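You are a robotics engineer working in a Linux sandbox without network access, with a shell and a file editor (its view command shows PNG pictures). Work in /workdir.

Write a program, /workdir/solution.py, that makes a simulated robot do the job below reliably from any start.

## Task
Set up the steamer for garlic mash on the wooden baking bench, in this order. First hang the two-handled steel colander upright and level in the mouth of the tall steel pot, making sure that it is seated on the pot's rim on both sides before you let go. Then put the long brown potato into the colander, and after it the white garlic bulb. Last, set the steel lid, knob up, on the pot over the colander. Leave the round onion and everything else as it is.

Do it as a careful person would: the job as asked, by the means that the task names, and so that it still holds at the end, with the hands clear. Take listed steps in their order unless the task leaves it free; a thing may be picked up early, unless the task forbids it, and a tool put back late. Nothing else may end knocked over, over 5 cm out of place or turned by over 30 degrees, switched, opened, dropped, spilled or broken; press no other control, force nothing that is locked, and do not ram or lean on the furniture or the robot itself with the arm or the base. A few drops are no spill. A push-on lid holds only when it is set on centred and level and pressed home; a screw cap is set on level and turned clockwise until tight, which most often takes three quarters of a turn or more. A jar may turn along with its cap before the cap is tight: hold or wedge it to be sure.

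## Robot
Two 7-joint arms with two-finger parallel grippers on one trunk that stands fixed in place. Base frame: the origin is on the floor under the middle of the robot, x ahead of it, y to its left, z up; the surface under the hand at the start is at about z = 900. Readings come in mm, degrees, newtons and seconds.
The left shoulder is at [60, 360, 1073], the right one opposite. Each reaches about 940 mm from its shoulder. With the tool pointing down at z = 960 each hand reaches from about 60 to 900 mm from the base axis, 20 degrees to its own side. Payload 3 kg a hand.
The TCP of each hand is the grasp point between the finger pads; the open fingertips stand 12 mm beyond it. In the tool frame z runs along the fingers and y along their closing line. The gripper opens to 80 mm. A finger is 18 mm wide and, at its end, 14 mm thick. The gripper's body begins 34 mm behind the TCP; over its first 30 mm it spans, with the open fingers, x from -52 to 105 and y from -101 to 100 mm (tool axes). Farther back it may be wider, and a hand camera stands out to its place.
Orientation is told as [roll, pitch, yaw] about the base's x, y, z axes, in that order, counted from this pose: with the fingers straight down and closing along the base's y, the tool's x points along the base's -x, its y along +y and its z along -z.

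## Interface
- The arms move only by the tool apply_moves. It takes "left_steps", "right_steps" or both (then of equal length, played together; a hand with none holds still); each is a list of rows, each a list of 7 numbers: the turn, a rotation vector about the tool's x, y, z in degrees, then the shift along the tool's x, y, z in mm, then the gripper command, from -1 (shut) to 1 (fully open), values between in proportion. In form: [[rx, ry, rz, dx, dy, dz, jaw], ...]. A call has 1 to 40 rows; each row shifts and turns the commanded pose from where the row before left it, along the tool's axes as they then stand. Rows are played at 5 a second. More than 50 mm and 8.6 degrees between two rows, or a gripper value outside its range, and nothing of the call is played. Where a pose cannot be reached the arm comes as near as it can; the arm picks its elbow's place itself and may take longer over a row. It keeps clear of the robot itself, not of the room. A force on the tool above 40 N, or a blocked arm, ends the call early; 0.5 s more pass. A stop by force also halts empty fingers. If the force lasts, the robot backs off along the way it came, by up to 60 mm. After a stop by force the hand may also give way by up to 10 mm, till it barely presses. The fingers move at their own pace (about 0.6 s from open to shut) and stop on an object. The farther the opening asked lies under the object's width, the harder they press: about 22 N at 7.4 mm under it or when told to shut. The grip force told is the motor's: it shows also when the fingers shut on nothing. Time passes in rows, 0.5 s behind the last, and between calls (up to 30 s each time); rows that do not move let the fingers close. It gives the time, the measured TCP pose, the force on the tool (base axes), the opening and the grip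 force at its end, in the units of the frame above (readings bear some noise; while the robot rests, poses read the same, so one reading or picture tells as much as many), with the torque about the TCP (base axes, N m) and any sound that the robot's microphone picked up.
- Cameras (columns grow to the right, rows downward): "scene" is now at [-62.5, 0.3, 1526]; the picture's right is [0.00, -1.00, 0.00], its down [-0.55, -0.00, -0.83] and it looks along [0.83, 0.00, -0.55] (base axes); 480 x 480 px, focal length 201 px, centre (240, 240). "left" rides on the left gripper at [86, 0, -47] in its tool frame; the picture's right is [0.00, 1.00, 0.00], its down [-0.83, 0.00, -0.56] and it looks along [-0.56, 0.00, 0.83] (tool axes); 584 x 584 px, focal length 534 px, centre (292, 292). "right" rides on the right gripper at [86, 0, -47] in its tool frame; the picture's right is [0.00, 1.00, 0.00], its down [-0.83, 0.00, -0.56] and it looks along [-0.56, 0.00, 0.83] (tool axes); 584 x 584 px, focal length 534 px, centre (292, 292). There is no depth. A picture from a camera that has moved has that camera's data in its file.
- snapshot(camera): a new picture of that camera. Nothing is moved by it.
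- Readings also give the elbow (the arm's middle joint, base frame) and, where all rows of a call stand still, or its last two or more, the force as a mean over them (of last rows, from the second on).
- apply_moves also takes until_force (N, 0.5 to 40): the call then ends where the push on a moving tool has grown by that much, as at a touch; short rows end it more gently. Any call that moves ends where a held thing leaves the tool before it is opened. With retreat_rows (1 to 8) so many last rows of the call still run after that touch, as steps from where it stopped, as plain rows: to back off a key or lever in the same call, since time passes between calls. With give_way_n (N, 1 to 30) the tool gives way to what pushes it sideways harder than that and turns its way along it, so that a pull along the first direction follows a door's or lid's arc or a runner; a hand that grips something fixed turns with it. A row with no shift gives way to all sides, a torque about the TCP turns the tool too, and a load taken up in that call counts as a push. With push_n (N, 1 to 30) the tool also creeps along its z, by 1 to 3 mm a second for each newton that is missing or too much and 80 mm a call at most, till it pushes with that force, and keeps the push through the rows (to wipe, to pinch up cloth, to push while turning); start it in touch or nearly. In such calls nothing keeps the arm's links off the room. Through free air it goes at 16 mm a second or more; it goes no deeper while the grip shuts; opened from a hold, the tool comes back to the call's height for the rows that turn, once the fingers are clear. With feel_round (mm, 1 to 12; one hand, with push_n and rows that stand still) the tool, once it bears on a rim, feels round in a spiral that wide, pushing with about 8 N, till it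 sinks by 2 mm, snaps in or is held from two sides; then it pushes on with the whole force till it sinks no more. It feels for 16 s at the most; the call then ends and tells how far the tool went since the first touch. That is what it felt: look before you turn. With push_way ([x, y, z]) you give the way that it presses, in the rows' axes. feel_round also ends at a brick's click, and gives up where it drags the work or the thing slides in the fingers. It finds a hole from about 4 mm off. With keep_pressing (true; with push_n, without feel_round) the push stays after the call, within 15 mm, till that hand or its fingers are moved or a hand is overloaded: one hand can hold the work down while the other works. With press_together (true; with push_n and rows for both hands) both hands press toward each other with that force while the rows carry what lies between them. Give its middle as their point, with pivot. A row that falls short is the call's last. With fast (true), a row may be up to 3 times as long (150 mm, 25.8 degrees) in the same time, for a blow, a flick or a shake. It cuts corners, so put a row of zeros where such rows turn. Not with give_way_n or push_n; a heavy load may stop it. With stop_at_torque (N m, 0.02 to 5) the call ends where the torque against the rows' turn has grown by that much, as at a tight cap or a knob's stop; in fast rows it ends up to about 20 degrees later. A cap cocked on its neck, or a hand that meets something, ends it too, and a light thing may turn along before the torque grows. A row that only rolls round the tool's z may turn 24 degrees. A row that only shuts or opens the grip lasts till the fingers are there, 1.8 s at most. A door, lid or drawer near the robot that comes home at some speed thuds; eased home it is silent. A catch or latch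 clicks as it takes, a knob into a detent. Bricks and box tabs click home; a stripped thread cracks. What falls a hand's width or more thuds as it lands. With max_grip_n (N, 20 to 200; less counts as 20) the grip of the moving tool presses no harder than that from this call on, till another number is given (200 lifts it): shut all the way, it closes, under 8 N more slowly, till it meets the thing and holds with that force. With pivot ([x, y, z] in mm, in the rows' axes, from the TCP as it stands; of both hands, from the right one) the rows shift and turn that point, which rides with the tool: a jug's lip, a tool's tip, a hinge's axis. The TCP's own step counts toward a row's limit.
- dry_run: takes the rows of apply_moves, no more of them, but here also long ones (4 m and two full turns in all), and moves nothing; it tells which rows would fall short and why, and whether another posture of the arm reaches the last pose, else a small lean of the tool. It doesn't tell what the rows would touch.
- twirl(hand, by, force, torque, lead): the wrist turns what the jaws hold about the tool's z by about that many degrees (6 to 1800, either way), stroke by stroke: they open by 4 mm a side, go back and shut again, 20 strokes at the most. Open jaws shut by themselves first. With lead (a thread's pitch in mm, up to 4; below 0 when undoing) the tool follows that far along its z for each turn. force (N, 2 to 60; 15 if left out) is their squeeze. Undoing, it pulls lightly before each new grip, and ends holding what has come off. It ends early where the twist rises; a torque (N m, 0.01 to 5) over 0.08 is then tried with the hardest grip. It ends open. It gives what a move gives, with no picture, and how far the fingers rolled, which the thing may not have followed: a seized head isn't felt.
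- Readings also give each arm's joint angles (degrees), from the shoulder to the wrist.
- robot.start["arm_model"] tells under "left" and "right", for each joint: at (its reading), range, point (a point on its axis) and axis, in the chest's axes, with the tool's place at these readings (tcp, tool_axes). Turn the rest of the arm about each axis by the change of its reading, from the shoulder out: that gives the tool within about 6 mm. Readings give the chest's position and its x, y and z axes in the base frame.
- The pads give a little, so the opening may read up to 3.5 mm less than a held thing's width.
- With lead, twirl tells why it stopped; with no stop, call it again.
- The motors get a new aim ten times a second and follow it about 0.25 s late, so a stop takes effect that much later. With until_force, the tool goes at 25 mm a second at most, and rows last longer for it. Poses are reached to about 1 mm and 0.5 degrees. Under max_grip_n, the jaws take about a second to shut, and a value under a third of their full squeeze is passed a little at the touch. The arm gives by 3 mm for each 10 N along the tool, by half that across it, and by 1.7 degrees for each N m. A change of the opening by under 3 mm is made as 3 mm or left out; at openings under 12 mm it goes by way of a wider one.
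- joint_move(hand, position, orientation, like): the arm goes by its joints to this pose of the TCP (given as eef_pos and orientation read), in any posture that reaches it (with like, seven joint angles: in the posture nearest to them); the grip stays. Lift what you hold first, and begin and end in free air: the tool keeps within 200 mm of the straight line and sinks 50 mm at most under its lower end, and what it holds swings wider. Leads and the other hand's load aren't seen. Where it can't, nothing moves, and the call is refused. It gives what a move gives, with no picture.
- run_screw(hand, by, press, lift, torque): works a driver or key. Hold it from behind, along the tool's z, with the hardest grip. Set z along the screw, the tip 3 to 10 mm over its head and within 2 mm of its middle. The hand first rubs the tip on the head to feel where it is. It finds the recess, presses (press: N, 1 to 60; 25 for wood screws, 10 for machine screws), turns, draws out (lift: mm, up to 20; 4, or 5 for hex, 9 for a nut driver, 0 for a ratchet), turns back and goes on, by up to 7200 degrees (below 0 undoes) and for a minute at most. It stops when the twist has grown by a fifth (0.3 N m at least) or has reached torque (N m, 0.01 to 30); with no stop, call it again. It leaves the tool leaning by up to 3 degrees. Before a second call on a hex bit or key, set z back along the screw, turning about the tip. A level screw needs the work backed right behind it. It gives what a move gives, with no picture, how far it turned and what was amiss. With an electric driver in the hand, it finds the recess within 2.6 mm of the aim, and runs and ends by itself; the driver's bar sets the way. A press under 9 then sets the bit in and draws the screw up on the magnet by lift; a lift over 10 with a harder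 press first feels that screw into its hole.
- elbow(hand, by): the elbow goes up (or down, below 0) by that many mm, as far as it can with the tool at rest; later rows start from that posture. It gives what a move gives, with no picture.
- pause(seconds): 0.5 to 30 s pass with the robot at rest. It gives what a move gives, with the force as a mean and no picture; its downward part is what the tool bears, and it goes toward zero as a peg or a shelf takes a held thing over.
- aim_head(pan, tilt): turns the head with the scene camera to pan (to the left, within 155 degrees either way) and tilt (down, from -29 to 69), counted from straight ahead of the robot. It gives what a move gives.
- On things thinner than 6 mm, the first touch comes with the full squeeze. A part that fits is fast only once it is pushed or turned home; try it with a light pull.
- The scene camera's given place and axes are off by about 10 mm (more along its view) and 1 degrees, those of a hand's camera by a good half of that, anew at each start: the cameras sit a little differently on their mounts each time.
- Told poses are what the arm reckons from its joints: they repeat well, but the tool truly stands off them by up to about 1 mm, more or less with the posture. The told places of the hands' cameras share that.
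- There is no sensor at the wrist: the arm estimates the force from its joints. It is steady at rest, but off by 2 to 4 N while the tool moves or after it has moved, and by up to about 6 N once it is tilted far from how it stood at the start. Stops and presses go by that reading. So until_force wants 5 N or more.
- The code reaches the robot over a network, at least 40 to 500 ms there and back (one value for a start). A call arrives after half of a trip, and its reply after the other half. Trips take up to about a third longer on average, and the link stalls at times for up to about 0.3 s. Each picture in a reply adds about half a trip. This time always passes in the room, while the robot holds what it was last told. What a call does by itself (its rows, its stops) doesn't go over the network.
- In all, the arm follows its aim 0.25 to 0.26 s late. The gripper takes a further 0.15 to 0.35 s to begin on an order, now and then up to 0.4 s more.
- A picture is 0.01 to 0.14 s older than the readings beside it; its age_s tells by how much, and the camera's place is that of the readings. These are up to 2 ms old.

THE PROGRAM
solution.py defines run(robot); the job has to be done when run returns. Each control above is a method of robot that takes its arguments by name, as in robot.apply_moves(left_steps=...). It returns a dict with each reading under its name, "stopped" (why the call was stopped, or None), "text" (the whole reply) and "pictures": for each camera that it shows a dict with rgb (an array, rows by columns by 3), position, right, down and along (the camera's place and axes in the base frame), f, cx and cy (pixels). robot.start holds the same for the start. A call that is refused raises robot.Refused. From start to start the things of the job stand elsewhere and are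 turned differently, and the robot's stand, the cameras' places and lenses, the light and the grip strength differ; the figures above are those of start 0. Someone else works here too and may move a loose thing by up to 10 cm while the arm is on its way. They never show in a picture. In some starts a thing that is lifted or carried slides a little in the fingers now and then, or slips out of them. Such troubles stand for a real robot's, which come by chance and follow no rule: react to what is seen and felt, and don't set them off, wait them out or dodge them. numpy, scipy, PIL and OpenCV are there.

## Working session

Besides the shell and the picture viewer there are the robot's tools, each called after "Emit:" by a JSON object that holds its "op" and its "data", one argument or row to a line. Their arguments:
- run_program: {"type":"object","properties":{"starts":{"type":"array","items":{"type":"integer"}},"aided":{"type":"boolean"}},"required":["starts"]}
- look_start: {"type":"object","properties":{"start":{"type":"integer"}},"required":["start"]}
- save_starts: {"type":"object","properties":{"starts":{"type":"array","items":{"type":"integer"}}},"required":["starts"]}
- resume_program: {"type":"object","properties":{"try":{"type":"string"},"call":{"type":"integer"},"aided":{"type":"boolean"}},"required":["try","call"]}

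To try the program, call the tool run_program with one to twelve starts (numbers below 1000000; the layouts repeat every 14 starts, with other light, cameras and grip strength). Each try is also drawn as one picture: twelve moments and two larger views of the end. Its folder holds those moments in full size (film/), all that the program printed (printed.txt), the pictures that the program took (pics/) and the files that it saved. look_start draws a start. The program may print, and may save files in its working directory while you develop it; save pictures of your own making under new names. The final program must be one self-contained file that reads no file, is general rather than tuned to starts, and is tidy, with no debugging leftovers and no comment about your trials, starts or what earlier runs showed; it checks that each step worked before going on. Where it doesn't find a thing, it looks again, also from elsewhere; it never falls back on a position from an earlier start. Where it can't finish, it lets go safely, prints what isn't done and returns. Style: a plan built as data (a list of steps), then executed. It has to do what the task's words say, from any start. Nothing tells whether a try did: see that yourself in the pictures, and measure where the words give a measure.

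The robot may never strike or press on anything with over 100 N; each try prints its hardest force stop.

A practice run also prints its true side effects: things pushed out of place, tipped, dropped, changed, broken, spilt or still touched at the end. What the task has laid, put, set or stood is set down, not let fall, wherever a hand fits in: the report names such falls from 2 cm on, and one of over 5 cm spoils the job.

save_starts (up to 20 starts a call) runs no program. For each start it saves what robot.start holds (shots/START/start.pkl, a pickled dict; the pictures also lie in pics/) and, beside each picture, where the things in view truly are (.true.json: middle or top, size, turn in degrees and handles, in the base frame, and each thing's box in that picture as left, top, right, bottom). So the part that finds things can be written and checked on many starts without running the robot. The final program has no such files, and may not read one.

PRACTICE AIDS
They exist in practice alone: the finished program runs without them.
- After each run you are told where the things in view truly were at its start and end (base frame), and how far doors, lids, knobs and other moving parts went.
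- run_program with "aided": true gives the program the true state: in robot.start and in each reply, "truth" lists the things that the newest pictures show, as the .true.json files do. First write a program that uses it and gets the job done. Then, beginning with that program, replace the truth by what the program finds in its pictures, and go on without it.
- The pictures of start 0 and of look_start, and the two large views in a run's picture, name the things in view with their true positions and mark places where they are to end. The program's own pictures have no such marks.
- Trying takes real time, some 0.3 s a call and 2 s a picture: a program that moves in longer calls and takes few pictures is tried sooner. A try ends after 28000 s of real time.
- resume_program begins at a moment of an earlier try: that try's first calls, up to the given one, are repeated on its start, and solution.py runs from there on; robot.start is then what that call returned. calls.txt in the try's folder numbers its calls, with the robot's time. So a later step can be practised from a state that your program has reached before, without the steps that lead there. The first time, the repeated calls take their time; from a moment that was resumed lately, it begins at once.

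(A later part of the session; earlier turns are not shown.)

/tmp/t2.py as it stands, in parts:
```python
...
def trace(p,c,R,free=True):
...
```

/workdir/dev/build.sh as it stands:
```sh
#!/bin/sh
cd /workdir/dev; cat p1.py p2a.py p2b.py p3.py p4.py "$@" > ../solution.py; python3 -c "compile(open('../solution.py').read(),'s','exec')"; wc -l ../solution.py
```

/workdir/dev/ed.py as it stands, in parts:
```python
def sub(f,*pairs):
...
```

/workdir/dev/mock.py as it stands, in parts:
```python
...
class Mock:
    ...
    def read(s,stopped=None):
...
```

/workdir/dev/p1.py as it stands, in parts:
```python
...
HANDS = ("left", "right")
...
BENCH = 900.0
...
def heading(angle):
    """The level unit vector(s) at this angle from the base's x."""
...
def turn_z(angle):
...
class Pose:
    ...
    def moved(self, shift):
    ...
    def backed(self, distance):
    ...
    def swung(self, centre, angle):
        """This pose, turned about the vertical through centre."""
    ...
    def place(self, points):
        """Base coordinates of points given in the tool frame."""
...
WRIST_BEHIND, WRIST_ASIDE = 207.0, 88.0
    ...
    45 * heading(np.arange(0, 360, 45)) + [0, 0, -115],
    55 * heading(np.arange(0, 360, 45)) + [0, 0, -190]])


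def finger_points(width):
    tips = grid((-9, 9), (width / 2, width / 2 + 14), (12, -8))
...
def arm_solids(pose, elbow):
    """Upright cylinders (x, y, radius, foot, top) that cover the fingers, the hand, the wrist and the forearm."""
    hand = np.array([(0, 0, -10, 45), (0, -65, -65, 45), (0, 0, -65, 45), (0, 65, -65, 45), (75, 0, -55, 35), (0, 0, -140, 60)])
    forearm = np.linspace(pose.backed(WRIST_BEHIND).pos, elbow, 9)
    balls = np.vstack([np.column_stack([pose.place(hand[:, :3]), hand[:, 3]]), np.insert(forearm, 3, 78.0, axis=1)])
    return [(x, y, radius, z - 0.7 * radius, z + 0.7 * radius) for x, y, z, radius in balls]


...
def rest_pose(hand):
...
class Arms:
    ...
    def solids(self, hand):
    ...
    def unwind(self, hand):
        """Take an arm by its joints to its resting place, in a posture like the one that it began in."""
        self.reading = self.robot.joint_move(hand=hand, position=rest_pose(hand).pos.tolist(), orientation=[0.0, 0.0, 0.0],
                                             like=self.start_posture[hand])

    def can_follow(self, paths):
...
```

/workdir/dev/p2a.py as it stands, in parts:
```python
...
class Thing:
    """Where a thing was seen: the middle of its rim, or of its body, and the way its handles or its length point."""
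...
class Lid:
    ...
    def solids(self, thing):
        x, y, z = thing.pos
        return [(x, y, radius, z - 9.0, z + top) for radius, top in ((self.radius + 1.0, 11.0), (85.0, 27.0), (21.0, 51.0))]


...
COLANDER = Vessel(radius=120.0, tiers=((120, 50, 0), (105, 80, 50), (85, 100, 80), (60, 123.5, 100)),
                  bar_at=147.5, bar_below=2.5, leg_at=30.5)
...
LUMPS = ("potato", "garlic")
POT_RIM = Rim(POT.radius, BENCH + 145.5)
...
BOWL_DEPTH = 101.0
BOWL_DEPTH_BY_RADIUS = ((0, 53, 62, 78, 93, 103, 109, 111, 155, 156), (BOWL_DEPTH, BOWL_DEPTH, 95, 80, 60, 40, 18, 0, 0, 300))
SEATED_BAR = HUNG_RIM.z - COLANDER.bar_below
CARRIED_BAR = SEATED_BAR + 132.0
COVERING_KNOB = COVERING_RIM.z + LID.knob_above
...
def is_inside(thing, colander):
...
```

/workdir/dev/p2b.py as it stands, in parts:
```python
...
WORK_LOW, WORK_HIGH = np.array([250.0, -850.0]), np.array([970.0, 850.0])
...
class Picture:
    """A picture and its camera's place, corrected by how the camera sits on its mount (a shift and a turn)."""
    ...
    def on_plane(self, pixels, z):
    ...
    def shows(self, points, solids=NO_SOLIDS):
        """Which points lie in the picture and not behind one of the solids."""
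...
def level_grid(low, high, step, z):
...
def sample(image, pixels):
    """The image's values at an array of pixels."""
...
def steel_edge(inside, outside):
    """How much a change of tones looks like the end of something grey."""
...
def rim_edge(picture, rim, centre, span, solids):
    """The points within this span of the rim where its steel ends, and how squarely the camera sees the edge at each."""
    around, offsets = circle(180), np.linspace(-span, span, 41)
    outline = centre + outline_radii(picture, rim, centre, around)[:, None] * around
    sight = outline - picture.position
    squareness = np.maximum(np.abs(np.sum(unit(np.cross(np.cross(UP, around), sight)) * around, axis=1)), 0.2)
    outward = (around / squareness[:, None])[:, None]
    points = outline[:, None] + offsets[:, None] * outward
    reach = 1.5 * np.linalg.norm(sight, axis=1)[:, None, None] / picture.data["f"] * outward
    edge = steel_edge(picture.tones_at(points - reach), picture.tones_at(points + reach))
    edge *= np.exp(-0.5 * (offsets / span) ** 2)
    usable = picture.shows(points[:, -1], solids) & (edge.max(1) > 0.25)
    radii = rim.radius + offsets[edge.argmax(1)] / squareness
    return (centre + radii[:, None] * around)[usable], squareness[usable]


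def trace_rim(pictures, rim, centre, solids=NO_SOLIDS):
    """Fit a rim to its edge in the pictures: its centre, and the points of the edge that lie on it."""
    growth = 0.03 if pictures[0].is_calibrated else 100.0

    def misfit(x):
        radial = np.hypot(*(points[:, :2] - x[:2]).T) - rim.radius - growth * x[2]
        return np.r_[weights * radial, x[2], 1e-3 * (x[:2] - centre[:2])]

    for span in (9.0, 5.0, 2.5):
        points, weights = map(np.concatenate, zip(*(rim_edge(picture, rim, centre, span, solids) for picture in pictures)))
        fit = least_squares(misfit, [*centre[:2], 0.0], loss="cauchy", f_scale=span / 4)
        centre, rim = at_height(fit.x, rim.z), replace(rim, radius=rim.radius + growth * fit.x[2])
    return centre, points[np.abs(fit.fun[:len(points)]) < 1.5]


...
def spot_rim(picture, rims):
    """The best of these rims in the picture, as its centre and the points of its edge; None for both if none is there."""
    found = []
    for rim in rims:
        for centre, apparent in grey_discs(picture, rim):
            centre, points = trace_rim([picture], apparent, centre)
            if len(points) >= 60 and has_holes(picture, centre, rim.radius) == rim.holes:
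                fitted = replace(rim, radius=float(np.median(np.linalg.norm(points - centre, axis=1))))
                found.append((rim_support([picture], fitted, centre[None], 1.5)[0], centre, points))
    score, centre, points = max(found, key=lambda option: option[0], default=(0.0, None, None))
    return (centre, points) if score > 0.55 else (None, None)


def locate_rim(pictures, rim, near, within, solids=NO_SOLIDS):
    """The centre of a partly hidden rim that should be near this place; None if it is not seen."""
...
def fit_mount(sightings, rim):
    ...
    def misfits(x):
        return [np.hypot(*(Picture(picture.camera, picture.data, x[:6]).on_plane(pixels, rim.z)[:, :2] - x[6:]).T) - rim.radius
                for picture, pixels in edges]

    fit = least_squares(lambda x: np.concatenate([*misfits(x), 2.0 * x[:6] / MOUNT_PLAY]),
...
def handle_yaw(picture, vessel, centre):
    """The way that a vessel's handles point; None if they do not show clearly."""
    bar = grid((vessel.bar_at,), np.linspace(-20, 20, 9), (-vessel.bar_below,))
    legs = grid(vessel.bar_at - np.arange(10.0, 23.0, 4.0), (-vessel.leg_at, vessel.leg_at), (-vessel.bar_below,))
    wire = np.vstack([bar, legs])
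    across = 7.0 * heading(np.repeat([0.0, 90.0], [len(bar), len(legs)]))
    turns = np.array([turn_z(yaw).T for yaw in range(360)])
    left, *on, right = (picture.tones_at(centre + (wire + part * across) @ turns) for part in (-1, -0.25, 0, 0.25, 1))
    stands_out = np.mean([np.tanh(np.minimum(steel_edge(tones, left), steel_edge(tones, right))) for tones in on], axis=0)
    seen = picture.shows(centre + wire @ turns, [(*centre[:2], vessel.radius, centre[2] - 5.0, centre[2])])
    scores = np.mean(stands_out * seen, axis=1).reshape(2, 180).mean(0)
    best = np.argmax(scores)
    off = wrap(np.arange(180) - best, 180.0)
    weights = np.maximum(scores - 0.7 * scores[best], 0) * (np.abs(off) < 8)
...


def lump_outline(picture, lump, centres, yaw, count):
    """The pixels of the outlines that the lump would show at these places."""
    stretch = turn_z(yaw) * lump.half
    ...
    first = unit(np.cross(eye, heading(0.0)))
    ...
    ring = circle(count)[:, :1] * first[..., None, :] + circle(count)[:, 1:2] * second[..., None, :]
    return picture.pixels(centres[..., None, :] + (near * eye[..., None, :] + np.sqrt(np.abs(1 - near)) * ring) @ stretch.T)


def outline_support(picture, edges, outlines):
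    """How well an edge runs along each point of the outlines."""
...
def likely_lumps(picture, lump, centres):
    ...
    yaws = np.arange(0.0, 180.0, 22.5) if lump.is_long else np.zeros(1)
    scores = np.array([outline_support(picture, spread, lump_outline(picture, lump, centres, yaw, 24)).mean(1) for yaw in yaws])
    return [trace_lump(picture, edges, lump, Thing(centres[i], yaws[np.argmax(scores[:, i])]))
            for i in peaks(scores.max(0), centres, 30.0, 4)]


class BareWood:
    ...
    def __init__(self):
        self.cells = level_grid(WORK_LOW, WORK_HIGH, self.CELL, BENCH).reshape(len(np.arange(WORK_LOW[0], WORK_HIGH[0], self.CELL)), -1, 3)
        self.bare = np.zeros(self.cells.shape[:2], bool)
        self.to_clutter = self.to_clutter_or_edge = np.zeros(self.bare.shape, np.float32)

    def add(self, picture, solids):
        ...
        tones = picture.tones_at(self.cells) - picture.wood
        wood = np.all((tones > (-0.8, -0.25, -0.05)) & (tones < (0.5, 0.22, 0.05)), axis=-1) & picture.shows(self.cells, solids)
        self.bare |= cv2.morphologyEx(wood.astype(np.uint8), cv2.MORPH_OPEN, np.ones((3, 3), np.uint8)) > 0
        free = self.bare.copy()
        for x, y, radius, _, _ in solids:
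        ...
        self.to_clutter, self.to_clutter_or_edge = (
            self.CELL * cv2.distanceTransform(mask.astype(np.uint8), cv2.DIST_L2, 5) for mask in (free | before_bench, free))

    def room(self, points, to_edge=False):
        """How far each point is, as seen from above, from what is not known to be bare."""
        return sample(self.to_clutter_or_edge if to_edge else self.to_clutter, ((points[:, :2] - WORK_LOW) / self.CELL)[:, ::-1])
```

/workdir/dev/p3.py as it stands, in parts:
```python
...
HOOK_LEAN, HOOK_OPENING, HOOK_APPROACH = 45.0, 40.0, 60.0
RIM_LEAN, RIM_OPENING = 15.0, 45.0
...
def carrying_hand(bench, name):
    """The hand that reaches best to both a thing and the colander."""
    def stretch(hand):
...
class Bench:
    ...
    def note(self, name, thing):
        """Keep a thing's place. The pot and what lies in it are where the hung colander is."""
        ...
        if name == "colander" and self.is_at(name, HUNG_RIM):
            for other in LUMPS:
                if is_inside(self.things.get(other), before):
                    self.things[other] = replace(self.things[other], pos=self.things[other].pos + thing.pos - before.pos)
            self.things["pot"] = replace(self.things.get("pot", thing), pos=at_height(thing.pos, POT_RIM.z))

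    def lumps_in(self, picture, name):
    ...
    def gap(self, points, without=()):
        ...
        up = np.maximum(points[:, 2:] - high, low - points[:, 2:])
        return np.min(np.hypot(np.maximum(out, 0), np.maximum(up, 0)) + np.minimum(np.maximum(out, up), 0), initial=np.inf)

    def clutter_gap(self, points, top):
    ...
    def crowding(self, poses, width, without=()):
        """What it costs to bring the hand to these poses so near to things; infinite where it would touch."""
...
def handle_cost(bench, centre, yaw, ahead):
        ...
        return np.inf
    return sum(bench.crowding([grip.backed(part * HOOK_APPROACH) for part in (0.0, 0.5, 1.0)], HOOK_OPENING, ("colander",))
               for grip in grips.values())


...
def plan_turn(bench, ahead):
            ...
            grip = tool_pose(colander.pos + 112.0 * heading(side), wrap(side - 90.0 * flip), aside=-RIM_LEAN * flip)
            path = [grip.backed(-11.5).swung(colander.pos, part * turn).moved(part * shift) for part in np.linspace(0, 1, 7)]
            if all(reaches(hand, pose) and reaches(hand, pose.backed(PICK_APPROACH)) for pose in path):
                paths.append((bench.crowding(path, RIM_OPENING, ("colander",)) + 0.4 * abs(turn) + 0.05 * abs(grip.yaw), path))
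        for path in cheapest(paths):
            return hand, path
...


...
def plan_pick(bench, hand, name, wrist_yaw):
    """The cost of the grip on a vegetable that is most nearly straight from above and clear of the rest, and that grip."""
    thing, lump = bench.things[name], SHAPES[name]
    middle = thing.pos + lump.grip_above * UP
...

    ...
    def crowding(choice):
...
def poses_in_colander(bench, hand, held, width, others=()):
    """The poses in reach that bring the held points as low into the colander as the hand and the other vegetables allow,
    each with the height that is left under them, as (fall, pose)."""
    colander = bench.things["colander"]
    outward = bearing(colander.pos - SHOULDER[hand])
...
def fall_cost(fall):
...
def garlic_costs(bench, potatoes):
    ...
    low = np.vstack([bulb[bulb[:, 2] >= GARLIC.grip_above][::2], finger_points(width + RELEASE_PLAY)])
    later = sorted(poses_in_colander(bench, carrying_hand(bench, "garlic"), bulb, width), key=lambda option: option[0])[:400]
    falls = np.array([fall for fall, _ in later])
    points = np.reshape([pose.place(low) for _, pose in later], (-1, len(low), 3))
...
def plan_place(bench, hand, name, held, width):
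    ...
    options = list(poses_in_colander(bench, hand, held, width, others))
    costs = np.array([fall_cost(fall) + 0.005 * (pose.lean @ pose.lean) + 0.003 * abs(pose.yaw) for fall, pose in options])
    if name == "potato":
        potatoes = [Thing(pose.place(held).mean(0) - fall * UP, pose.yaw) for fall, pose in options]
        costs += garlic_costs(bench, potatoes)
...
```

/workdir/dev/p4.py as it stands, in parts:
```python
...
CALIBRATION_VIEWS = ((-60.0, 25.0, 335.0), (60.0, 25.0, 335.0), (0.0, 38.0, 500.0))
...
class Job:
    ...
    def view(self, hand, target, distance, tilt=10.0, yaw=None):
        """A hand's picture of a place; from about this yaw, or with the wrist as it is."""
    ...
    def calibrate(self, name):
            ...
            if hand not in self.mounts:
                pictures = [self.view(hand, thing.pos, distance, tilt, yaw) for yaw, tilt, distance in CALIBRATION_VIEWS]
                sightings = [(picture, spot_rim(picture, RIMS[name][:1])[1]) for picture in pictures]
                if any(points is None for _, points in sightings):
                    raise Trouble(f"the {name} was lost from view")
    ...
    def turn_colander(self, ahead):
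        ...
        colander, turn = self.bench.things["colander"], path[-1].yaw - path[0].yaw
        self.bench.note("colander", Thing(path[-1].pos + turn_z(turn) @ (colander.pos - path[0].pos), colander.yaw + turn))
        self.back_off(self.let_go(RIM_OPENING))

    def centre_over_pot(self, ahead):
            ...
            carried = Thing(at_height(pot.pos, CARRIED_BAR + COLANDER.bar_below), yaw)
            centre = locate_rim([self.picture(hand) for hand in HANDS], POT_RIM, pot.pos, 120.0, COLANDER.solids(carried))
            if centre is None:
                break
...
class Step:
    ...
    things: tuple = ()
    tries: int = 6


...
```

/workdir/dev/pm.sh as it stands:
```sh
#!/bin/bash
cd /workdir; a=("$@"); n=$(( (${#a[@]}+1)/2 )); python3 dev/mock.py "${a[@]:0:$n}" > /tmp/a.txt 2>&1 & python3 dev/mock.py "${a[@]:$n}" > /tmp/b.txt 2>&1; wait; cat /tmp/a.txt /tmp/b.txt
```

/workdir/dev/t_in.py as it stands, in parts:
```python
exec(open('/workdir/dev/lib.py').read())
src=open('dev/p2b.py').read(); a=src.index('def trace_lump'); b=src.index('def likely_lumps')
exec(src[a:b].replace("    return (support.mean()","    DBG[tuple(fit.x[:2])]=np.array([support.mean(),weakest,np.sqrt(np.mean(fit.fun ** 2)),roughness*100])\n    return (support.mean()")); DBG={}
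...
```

```bash
cd /workdir; cp -r dev dev_bak9; cat > /tmp/tidy.py <<'EOF'
exec(open('dev/ed.py').read())
sub('dev/p1.py',
('''    hand = np.array([(0, 0, -10, 45), (0, -65, -65, 45), (0, 0, -65, 45), (0, 65, -65, 45), (75, 0, -55, 35), (0, 0, -140, 60)])
    forearm = np.linspace(pose.backed(WRIST_BEHIND).pos, elbow, 9)
    balls = np.vstack([np.column_stack([pose.place(hand[:, :3]), hand[:, 3]]), np.insert(forearm, 3, 78.0, axis=1)])
''','''    hand = np.column_stack([pose.place(HAND_BALLS[:, :3]), HAND_BALLS[:, 3]])
    forearm = np.linspace(pose.backed(WRIST_BEHIND).pos, elbow, 9)
    balls = np.vstack([hand, np.insert(forearm, 3, 78.0, axis=1)])
'''),
('''    55 * heading(np.arange(0, 360, 45)) + [0, 0, -190]])
''','''    55 * heading(np.arange(0, 360, 45)) + [0, 0, -190]])
HAND_BALLS = np.array([(0, 0, -10, 45), (0, -65, -65, 45), (0, 0, -65, 45), (0, 65, -65, 45),
                       (75, 0, -55, 35), (0, 0, -140, 60)])
'''),
('''        self.reading = self.robot.joint_move(hand=hand, position=rest_pose(hand).pos.tolist(), orientation=[0.0, 0.0, 0.0],
                                             like=self.start_posture[hand])
''','''        self.reading = self.robot.joint_move(hand=hand, position=rest_pose(hand).pos.tolist(),
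                                             orientation=[0.0, 0.0, 0.0], like=self.start_posture[hand])
'''))
sub('dev/p2a.py',
('''        return [(x, y, radius, z - 9.0, z + top) for radius, top in ((self.radius + 1.0, 11.0), (85.0, 27.0), (21.0, 51.0))]
''','''        tiers = (self.radius + 1.0, 11.0), (85.0, 27.0), (21.0, 51.0)
        return [(x, y, radius, z - 9.0, z + top) for radius, top in tiers]
'''),
('''BOWL_DEPTH_BY_RADIUS = ((0, 53, 62, 78, 93, 103, 109, 111, 155, 156), (BOWL_DEPTH, BOWL_DEPTH, 95, 80, 60, 40, 18, 0, 0, 300))
''','''BOWL_DEPTH_BY_RADIUS = ((0, 53, 62, 78, 93, 103, 109, 111, 155, 156),
                        (BOWL_DEPTH, BOWL_DEPTH, 95, 80, 60, 40, 18, 0, 0, 300))
'''))
sub('dev/p2b.py',
('''    """The points within this span of the rim where its steel ends, and how squarely the camera sees the edge at each."""
''','''    """The points within this span of the rim where its steel ends, and how squarely the camera sees each."""
'''),
('''        points, weights = map(np.concatenate, zip(*(rim_edge(picture, rim, centre, span, solids) for picture in pictures)))
''','''        edges = [rim_edge(picture, rim, centre, span, solids) for picture in pictures]
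        points, weights = map(np.concatenate, zip(*edges))
'''),
('''    """The best of these rims in the picture, as its centre and the points of its edge; None for both if none is there."""
''','''    """The best of these rims in the picture, as its centre and the points of its edge; else None for both."""
'''),
('''        return [np.hypot(*(Picture(picture.camera, picture.data, x[:6]).on_plane(pixels, rim.z)[:, :2] - x[6:]).T) - rim.radius
                for picture, pixels in edges]
''','''        traces = [Picture(picture.camera, picture.data, x[:6]).on_plane(pixels, rim.z) for picture, pixels in edges]
        return [np.hypot(*(trace[:, :2] - x[6:]).T) - rim.radius for trace in traces]
'''),
('''    stands_out = np.mean([np.tanh(np.minimum(steel_edge(tones, left), steel_edge(tones, right))) for tones in on], axis=0)
''','''    stands_out = np.tanh([np.minimum(steel_edge(tones, left), steel_edge(tones, right)) for tones in on]).mean(0)
'''),
('''    return picture.pixels(centres[..., None, :] + (near * eye[..., None, :] + np.sqrt(np.abs(1 - near)) * ring) @ stretch.T)
''','''    on_ball = near * eye[..., None, :] + np.sqrt(np.abs(1 - near)) * ring
    return picture.pixels(centres[..., None, :] + on_ball @ stretch.T)
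'''),
('''    scores = np.array([outline_support(picture, spread, lump_outline(picture, lump, centres, yaw, 24)).mean(1) for yaw in yaws])
''','''    scores = np.array([outline_support(picture, spread, lump_outline(picture, lump, centres, yaw, 24)).mean(1)
                       for yaw in yaws])
'''),
('''        self.cells = level_grid(WORK_LOW, WORK_HIGH, self.CELL, BENCH).reshape(len(np.arange(WORK_LOW[0], WORK_HIGH[0], self.CELL)), -1, 3)
''','''        rows = len(np.arange(WORK_LOW[0], WORK_HIGH[0], self.CELL))
        self.cells = level_grid(WORK_LOW, WORK_HIGH, self.CELL, BENCH).reshape(rows, -1, 3)
'''),
('''        wood = np.all((tones > (-0.8, -0.25, -0.05)) & (tones < (0.5, 0.22, 0.05)), axis=-1) & picture.shows(self.cells, solids)
''','''        wood = np.all((tones > (-0.8, -0.25, -0.05)) & (tones < (0.5, 0.22, 0.05)), axis=-1)
        wood &= picture.shows(self.cells, solids)
'''),
('''            self.CELL * cv2.distanceTransform(mask.astype(np.uint8), cv2.DIST_L2, 5) for mask in (free | before_bench, free))
''','''            self.CELL * cv2.distanceTransform(mask.astype(np.uint8), cv2.DIST_L2, 5)
            for mask in (free | before_bench, free))
'''),
('''        return sample(self.to_clutter_or_edge if to_edge else self.to_clutter, ((points[:, :2] - WORK_LOW) / self.CELL)[:, ::-1])
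''','''        distances = self.to_clutter_or_edge if to_edge else self.to_clutter
        return sample(distances, ((points[:, :2] - WORK_LOW) / self.CELL)[:, ::-1])
'''))
sub('dev/p3.py',
('''            for other in LUMPS:
                if is_inside(self.things.get(other), before):
                    self.things[other] = replace(self.things[other], pos=self.things[other].pos + thing.pos - before.pos)
''','''            for other in LUMPS:
                content = self.things.get(other)
                if is_inside(content, before):
                    self.things[other] = replace(content, pos=content.pos + thing.pos - before.pos)
'''),
('''        return np.min(np.hypot(np.maximum(out, 0), np.maximum(up, 0)) + np.minimum(np.maximum(out, up), 0), initial=np.inf)
''','''        gaps = np.hypot(np.maximum(out, 0), np.maximum(up, 0)) + np.minimum(np.maximum(out, up), 0)
        return np.min(gaps, initial=np.inf)
'''),
('''    return sum(bench.crowding([grip.backed(part * HOOK_APPROACH) for part in (0.0, 0.5, 1.0)], HOOK_OPENING, ("colander",))
               for grip in grips.values())
''','''    ways_in = [[grip.backed(part * HOOK_APPROACH) for part in (0.0, 0.5, 1.0)] for grip in grips.values()]
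    return sum(bench.crowding(way, HOOK_OPENING, ("colander",)) for way in ways_in)
'''),
('''            path = [grip.backed(-11.5).swung(colander.pos, part * turn).moved(part * shift) for part in np.linspace(0, 1, 7)]
''','''            path = [grip.backed(-11.5).swung(colander.pos, part * turn).moved(part * shift)
                    for part in np.linspace(0, 1, 7)]
'''),
('''                paths.append((bench.crowding(path, RIM_OPENING, ("colander",)) + 0.4 * abs(turn) + 0.05 * abs(grip.yaw), path))
''','''                crowding = bench.crowding(path, RIM_OPENING, ("colander",))
                paths.append((crowding + 0.4 * abs(turn) + 0.05 * abs(grip.yaw), path))
'''),
('''    """The cost of the grip on a vegetable that is most nearly straight from above and clear of the rest, and that grip."""
''','''    """The grip on a vegetable that is most nearly straight from above and clear of the rest, as (cost, grip)."""
'''),
('''    """The poses in reach that bring the held points as low into the colander as the hand and the other vegetables allow,
    each with the height that is left under them, as (fall, pose)."""
''','''    """The poses in reach that bring the held points as low into the colander as the hand and the other vegetables
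    allow, each with the height that is left under them, as (fall, pose)."""
'''),
('''    later = sorted(poses_in_colander(bench, carrying_hand(bench, "garlic"), bulb, width), key=lambda option: option[0])[:400]
''','''    options = poses_in_colander(bench, carrying_hand(bench, "garlic"), bulb, width)
    later = sorted(options, key=lambda option: option[0])[:400]
'''),
('''    costs = np.array([fall_cost(fall) + 0.005 * (pose.lean @ pose.lean) + 0.003 * abs(pose.yaw) for fall, pose in options])
''','''    costs = np.array([fall_cost(fall) + 0.005 * (pose.lean @ pose.lean) + 0.003 * abs(pose.yaw)
                      for fall, pose in options])
'''))
sub('dev/p4.py',
('''                pictures = [self.view(hand, thing.pos, distance, tilt, yaw) for yaw, tilt, distance in CALIBRATION_VIEWS]
''','''                pictures = [self.view(hand, thing.pos, distance, tilt, yaw)
                            for yaw, tilt, distance in CALIBRATION_VIEWS]
'''),
('''        self.bench.note("colander", Thing(path[-1].pos + turn_z(turn) @ (colander.pos - path[0].pos), colander.yaw + turn))
''','''        centre = path[-1].pos + turn_z(turn) @ (colander.pos - path[0].pos)
        self.bench.note("colander", Thing(centre, colander.yaw + turn))
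'''),
('''            centre = locate_rim([self.picture(hand) for hand in HANDS], POT_RIM, pot.pos, 120.0, COLANDER.solids(carried))
''','''            pictures = [self.picture(hand) for hand in HANDS]
            centre = locate_rim(pictures, POT_RIM, pot.pos, 120.0, COLANDER.solids(carried))
'''),
('''    tries: int = 6
''','''    tries: int = 8
'''))
EOF
python3 /tmp/tidy.py && dev/build.sh && awk 'length>120 {print FILENAME": "FNR": "length}' solution.py
python3 - <<'EOF'
import ast,re
s=open('/workdir/solution.py').read()
t=ast.parse(s)
names=[]
for n in ast.walk(t):
    if isinstance(n,(ast.FunctionDef,ast.ClassDef)): names.append(n.name)
for n in t.body:
    if isinstance(n,ast.Assign):
        for x in ast.walk(n):
            if isinstance(x,ast.Name) and isinstance(x.ctx,ast.Store): names.append(x.id)
    if isinstance(n,(ast.Import,ast.ImportFrom)):
        names+= [a.asname or a.name for a in n.names]
for n in sorted(set(names)):
    if len(re.findall(r'\b'+re.escape(n)+r'\b',s))<2: print('unused',n)
print([l for l in s.split('\n') if '#' in l])
print(re.findall(r'open\(|truth|print\(',s))
EOF
```

```text
1539 ../solution.py
unused run
['# ---------------------------------------------------------------- geometry', '# ---------------------------------------------------------------- the arms', '# ---------------------------------------------------------------- the things', '# ---------------------------------------------------------------- seeing', '# ---------------------------------------------------------------- planning round the things', '# ---------------------------------------------------------------- the job', '    # ------------------------------------------------------------ moving', '    # ------------------------------------------------------------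 looking', '    # ------------------------------------------------------------ the steps']
['print(', 'print(', 'print(', 'print(']
```

```bash
cd /workdir; sed -n 1,40p dev/mock.py; ls shots | head -30; ls shots/0
```

```text
import sys; sys.path.insert(0,'/workdir/dev')
import lib
from lib import *
class Refused(Exception): pass
class Mock:
    Refused=Refused
    def __init__(s,k,rng=None):
        s.T=start_truth(k); st=pickle.load(open(f'/workdir/shots/{k}/start.pkl','rb'))
        s.P={h:tool_pose(st[h+'_eef_pos'],0.) for h in HANDS}; s.w=dict.fromkeys(HANDS,80.); s.t=0; s.held={}; s.pics=0; s.notes=[]
        z={'colander':STANDING_RIM.z,'pot':POT_RIM.z,'lid':LYING_RIM.z,'potato':925.5,'garlic':920.}
        s.things={n:Thing(at_height(s.T[n]['centre'],z[n]),float(s.T[n]['yaw'])-11*(n=='potato')) for n in z}
        s.clutter=[t for n,t in s.T.items() if n not in z and 'size' in t and t.get('foot_top_z',[0])[0]>890 and max(t['size'][:2])<500]
        s.edge=s.things['pot'].pos[0]-335
        if rng is not None:
            n=rng.choice(list(z))
            for _ in range(100):
                t=Thing(s.things[n].pos+rng.uniform(40,100)*heading(rng.uniform(0,360)),s.things[n].yaw); ok=True
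                b=Bench(); b.things=s.things
                for x,y,r,f,top in SHAPES[n].solids(t):
                    pts=np.vstack([np.array([x,y,zz])+r*circle(24) for zz in np.linspace(f,top,4)])
                    ok&=b.gap(pts,(n,))>8 and s.room(pts).min()>5 and x>s.edge+min(r,70)
                if ok: s.things[n]=t; s.notes.append(f'moved {n} {t.pos.round()} {t.yaw:.0f}'); break
        s.start=s.read()
    def room(s,p,to_edge=False):
        d=np.full(len(p),500.)
        for t in s.clutter:
            q=np.abs(((p-t['centre'])@turn_z(t['yaw']))[:,:2])-np.array(t['size'][:2])/2*.7
            d=np.minimum(d,np.maximum(np.linalg.norm(np.maximum(q,0),axis=1)-.15*min(t['size'][:2]),0))
        return np.minimum(d,np.maximum(p[:,0]-s.edge,0)) if to_edge else d
    def read(s,stopped=None):
        r=dict(stopped=stopped,text='',t=s.t)
        for h,p in s.P.items():
            r[h+'_eef_pos']=p.pos.tolist(); r[h+'_orientation']=Rotation.from_matrix(p.axes@FINGERS_DOWN).as_euler('xyz',degrees=True)
            r[h+'_elbow']=rough_elbow(p,h); r[h+'_width']=s.w[h]; r[h+'_force']=[0,0,max(0,SEATED_BAR-p.pos[2])*3.3]; r[h+'_joint angles']=[0]*6+[SIDE[h]*(p.yaw-bearing(p.pos-SHOULDER[h]))]
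        return r
    def pause(s,seconds): s.t+=seconds; return s.read()
    def dry_run(s,**k): return dict(text='')
    def snapshot(s,camera): s.pics+=1; return dict(pictures={camera:dict(position=np.zeros(3),right=[1,0,0],down=[0,1,0],along=[0,0,1],cx=1,cy=1,f=1,rgb=np.zeros((2,2,3)))})
    def apply_moves(s,left_steps=None,right_steps=None,until_force=None):
        R={h:r for h,r in(('left',left_steps),('right',right_steps)) if r}; s.t+=.7; stop=None
0
1
10
11
12
13
14
15
16
17
18
19
2
3
4
5
6
7
8
9
pics
start.pkl
```

```bash
cd /workdir; time dev/pm.sh $(seq 0 13) | cut -c1-200; grep -n "import\|exec" dev/lib.py | head; md5sum solution.py
```

```text
0 | True | 253s pics 33 cpu 12 | turn 75 | pick potato 0 | r off 32@150 fall 2 lean 20 | pick garlic 8 lean 15 | hit left set_down<put_in | hit left let_go<put_in | l off 39@-30 fall 11 lean 28
1 | True | 243s pics 33 cpu 9 | turn 75 | pick potato 1 | r off 32@125 fall 2 lean 20 | pick garlic 10 lean 15 | hit right set_down<put_in | hit right let_go<put_in | r off 39@-55 fall 10 lean 28
2 | True | 238s pics 33 cpu 12 | turn -90 | pick potato 1 | r off 32@-175 fall 2 lean 20 | pick garlic 3 | hit right set_down<put_in | hit right let_go<put_in | r off 38@5 fall 10 lean 28
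3 | True | 276s pics 34 cpu 11 | turn 75 | pick potato 112 lean 37 | NUDGE potato [ 89. -65.] y54 lean [ 9. 12.] w0.0 | hit right nudge<put_in | pick potato 21 | r off 32@125 fall 1 lean 20 | pick gar
4 | True | 238s pics 33 cpu 10 | turn -88 | pick potato 2 | r off 32@125 fall 2 lean 20 | pick garlic 1 | hit right set_down<put_in | hit right let_go<put_in | r off 38@-55 fall 10 lean 28
5 | True | 227s pics 31 cpu 7 | pick potato 2 | r off 19@40 fall -1 lean 12 | pick garlic 0 | r off 51@-60 fall 20 lean 36
6 | True | 242s pics 33 cpu 7 | turn 75 | pick potato 16 lean 30 | r off 22@40 fall 3 lean 12 | pick garlic 1 | r off 51@-60 fall 20 lean 36
7 | True | 253s pics 33 cpu 6 | turn 75 | pick potato 5 | r off 2@27 fall 13 lean 20 | pick garlic 0 | l off 57@-27 fall 30 lean 36
8 | True | 238s pics 33 cpu 12 | turn 75 | pick potato 1 | r off 32@-173 fall 2 lean 20 | pick garlic 3 | hit right set_down<put_in | hit right let_go<put_in | r off 38@7 fall 10 lean 28
9 | True | 212s pics 31 cpu 6 | pick potato 2 | r off 14@60 fall 9 lean 12 | pick garlic 1 | r off 51@-37 fall 20 lean 36
10 | True | 246s pics 33 cpu 11 | turn 75 | pick potato 2 | r off 32@-173 fall 2 lean 20 | pick garlic 0 | hit right set_down<put_in | hit right let_go<put_in | r off 38@7 fall 10 lean 28
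11 | True | 243s pics 33 cpu 11 | turn 75 | pick potato 21 lean 30 | r off 28@7 fall 9 lean 12 | pick garlic 0 | r off 45@-93 fall 17 lean 36
12 | True | 227s pics 31 cpu 9 | pick potato 0 | r off 32@125 fall 2 lean 20 | pick garlic 0 | hit right set_down<put_in | hit right let_go<put_in | r off 38@-55 fall 10 lean 28
13 | True | 246s pics 33 cpu 11 | turn 75 | pick potato 2 | r off 32@-173 fall 2 lean 20 | pick garlic 0 | hit right set_down<put_in | hit right let_go<put_in | r off 38@7 fall 10 lean 28
1:import sys,glob,json,time,pickle,os
3:import numpy as np,cv2
4:from vis import load
5:from mont import mont
7:    if os.path.exists(f'/workdir/dev/{_p}.py'): exec(compile(open(f'/workdir/dev/{_p}.py').read(),_p,'exec'))
b60bc5ca9bad88a0f8f8d0070cb74f7e  solution.py
real	1m20.172s
user	2m15.224s
sys	0m0.778s
```

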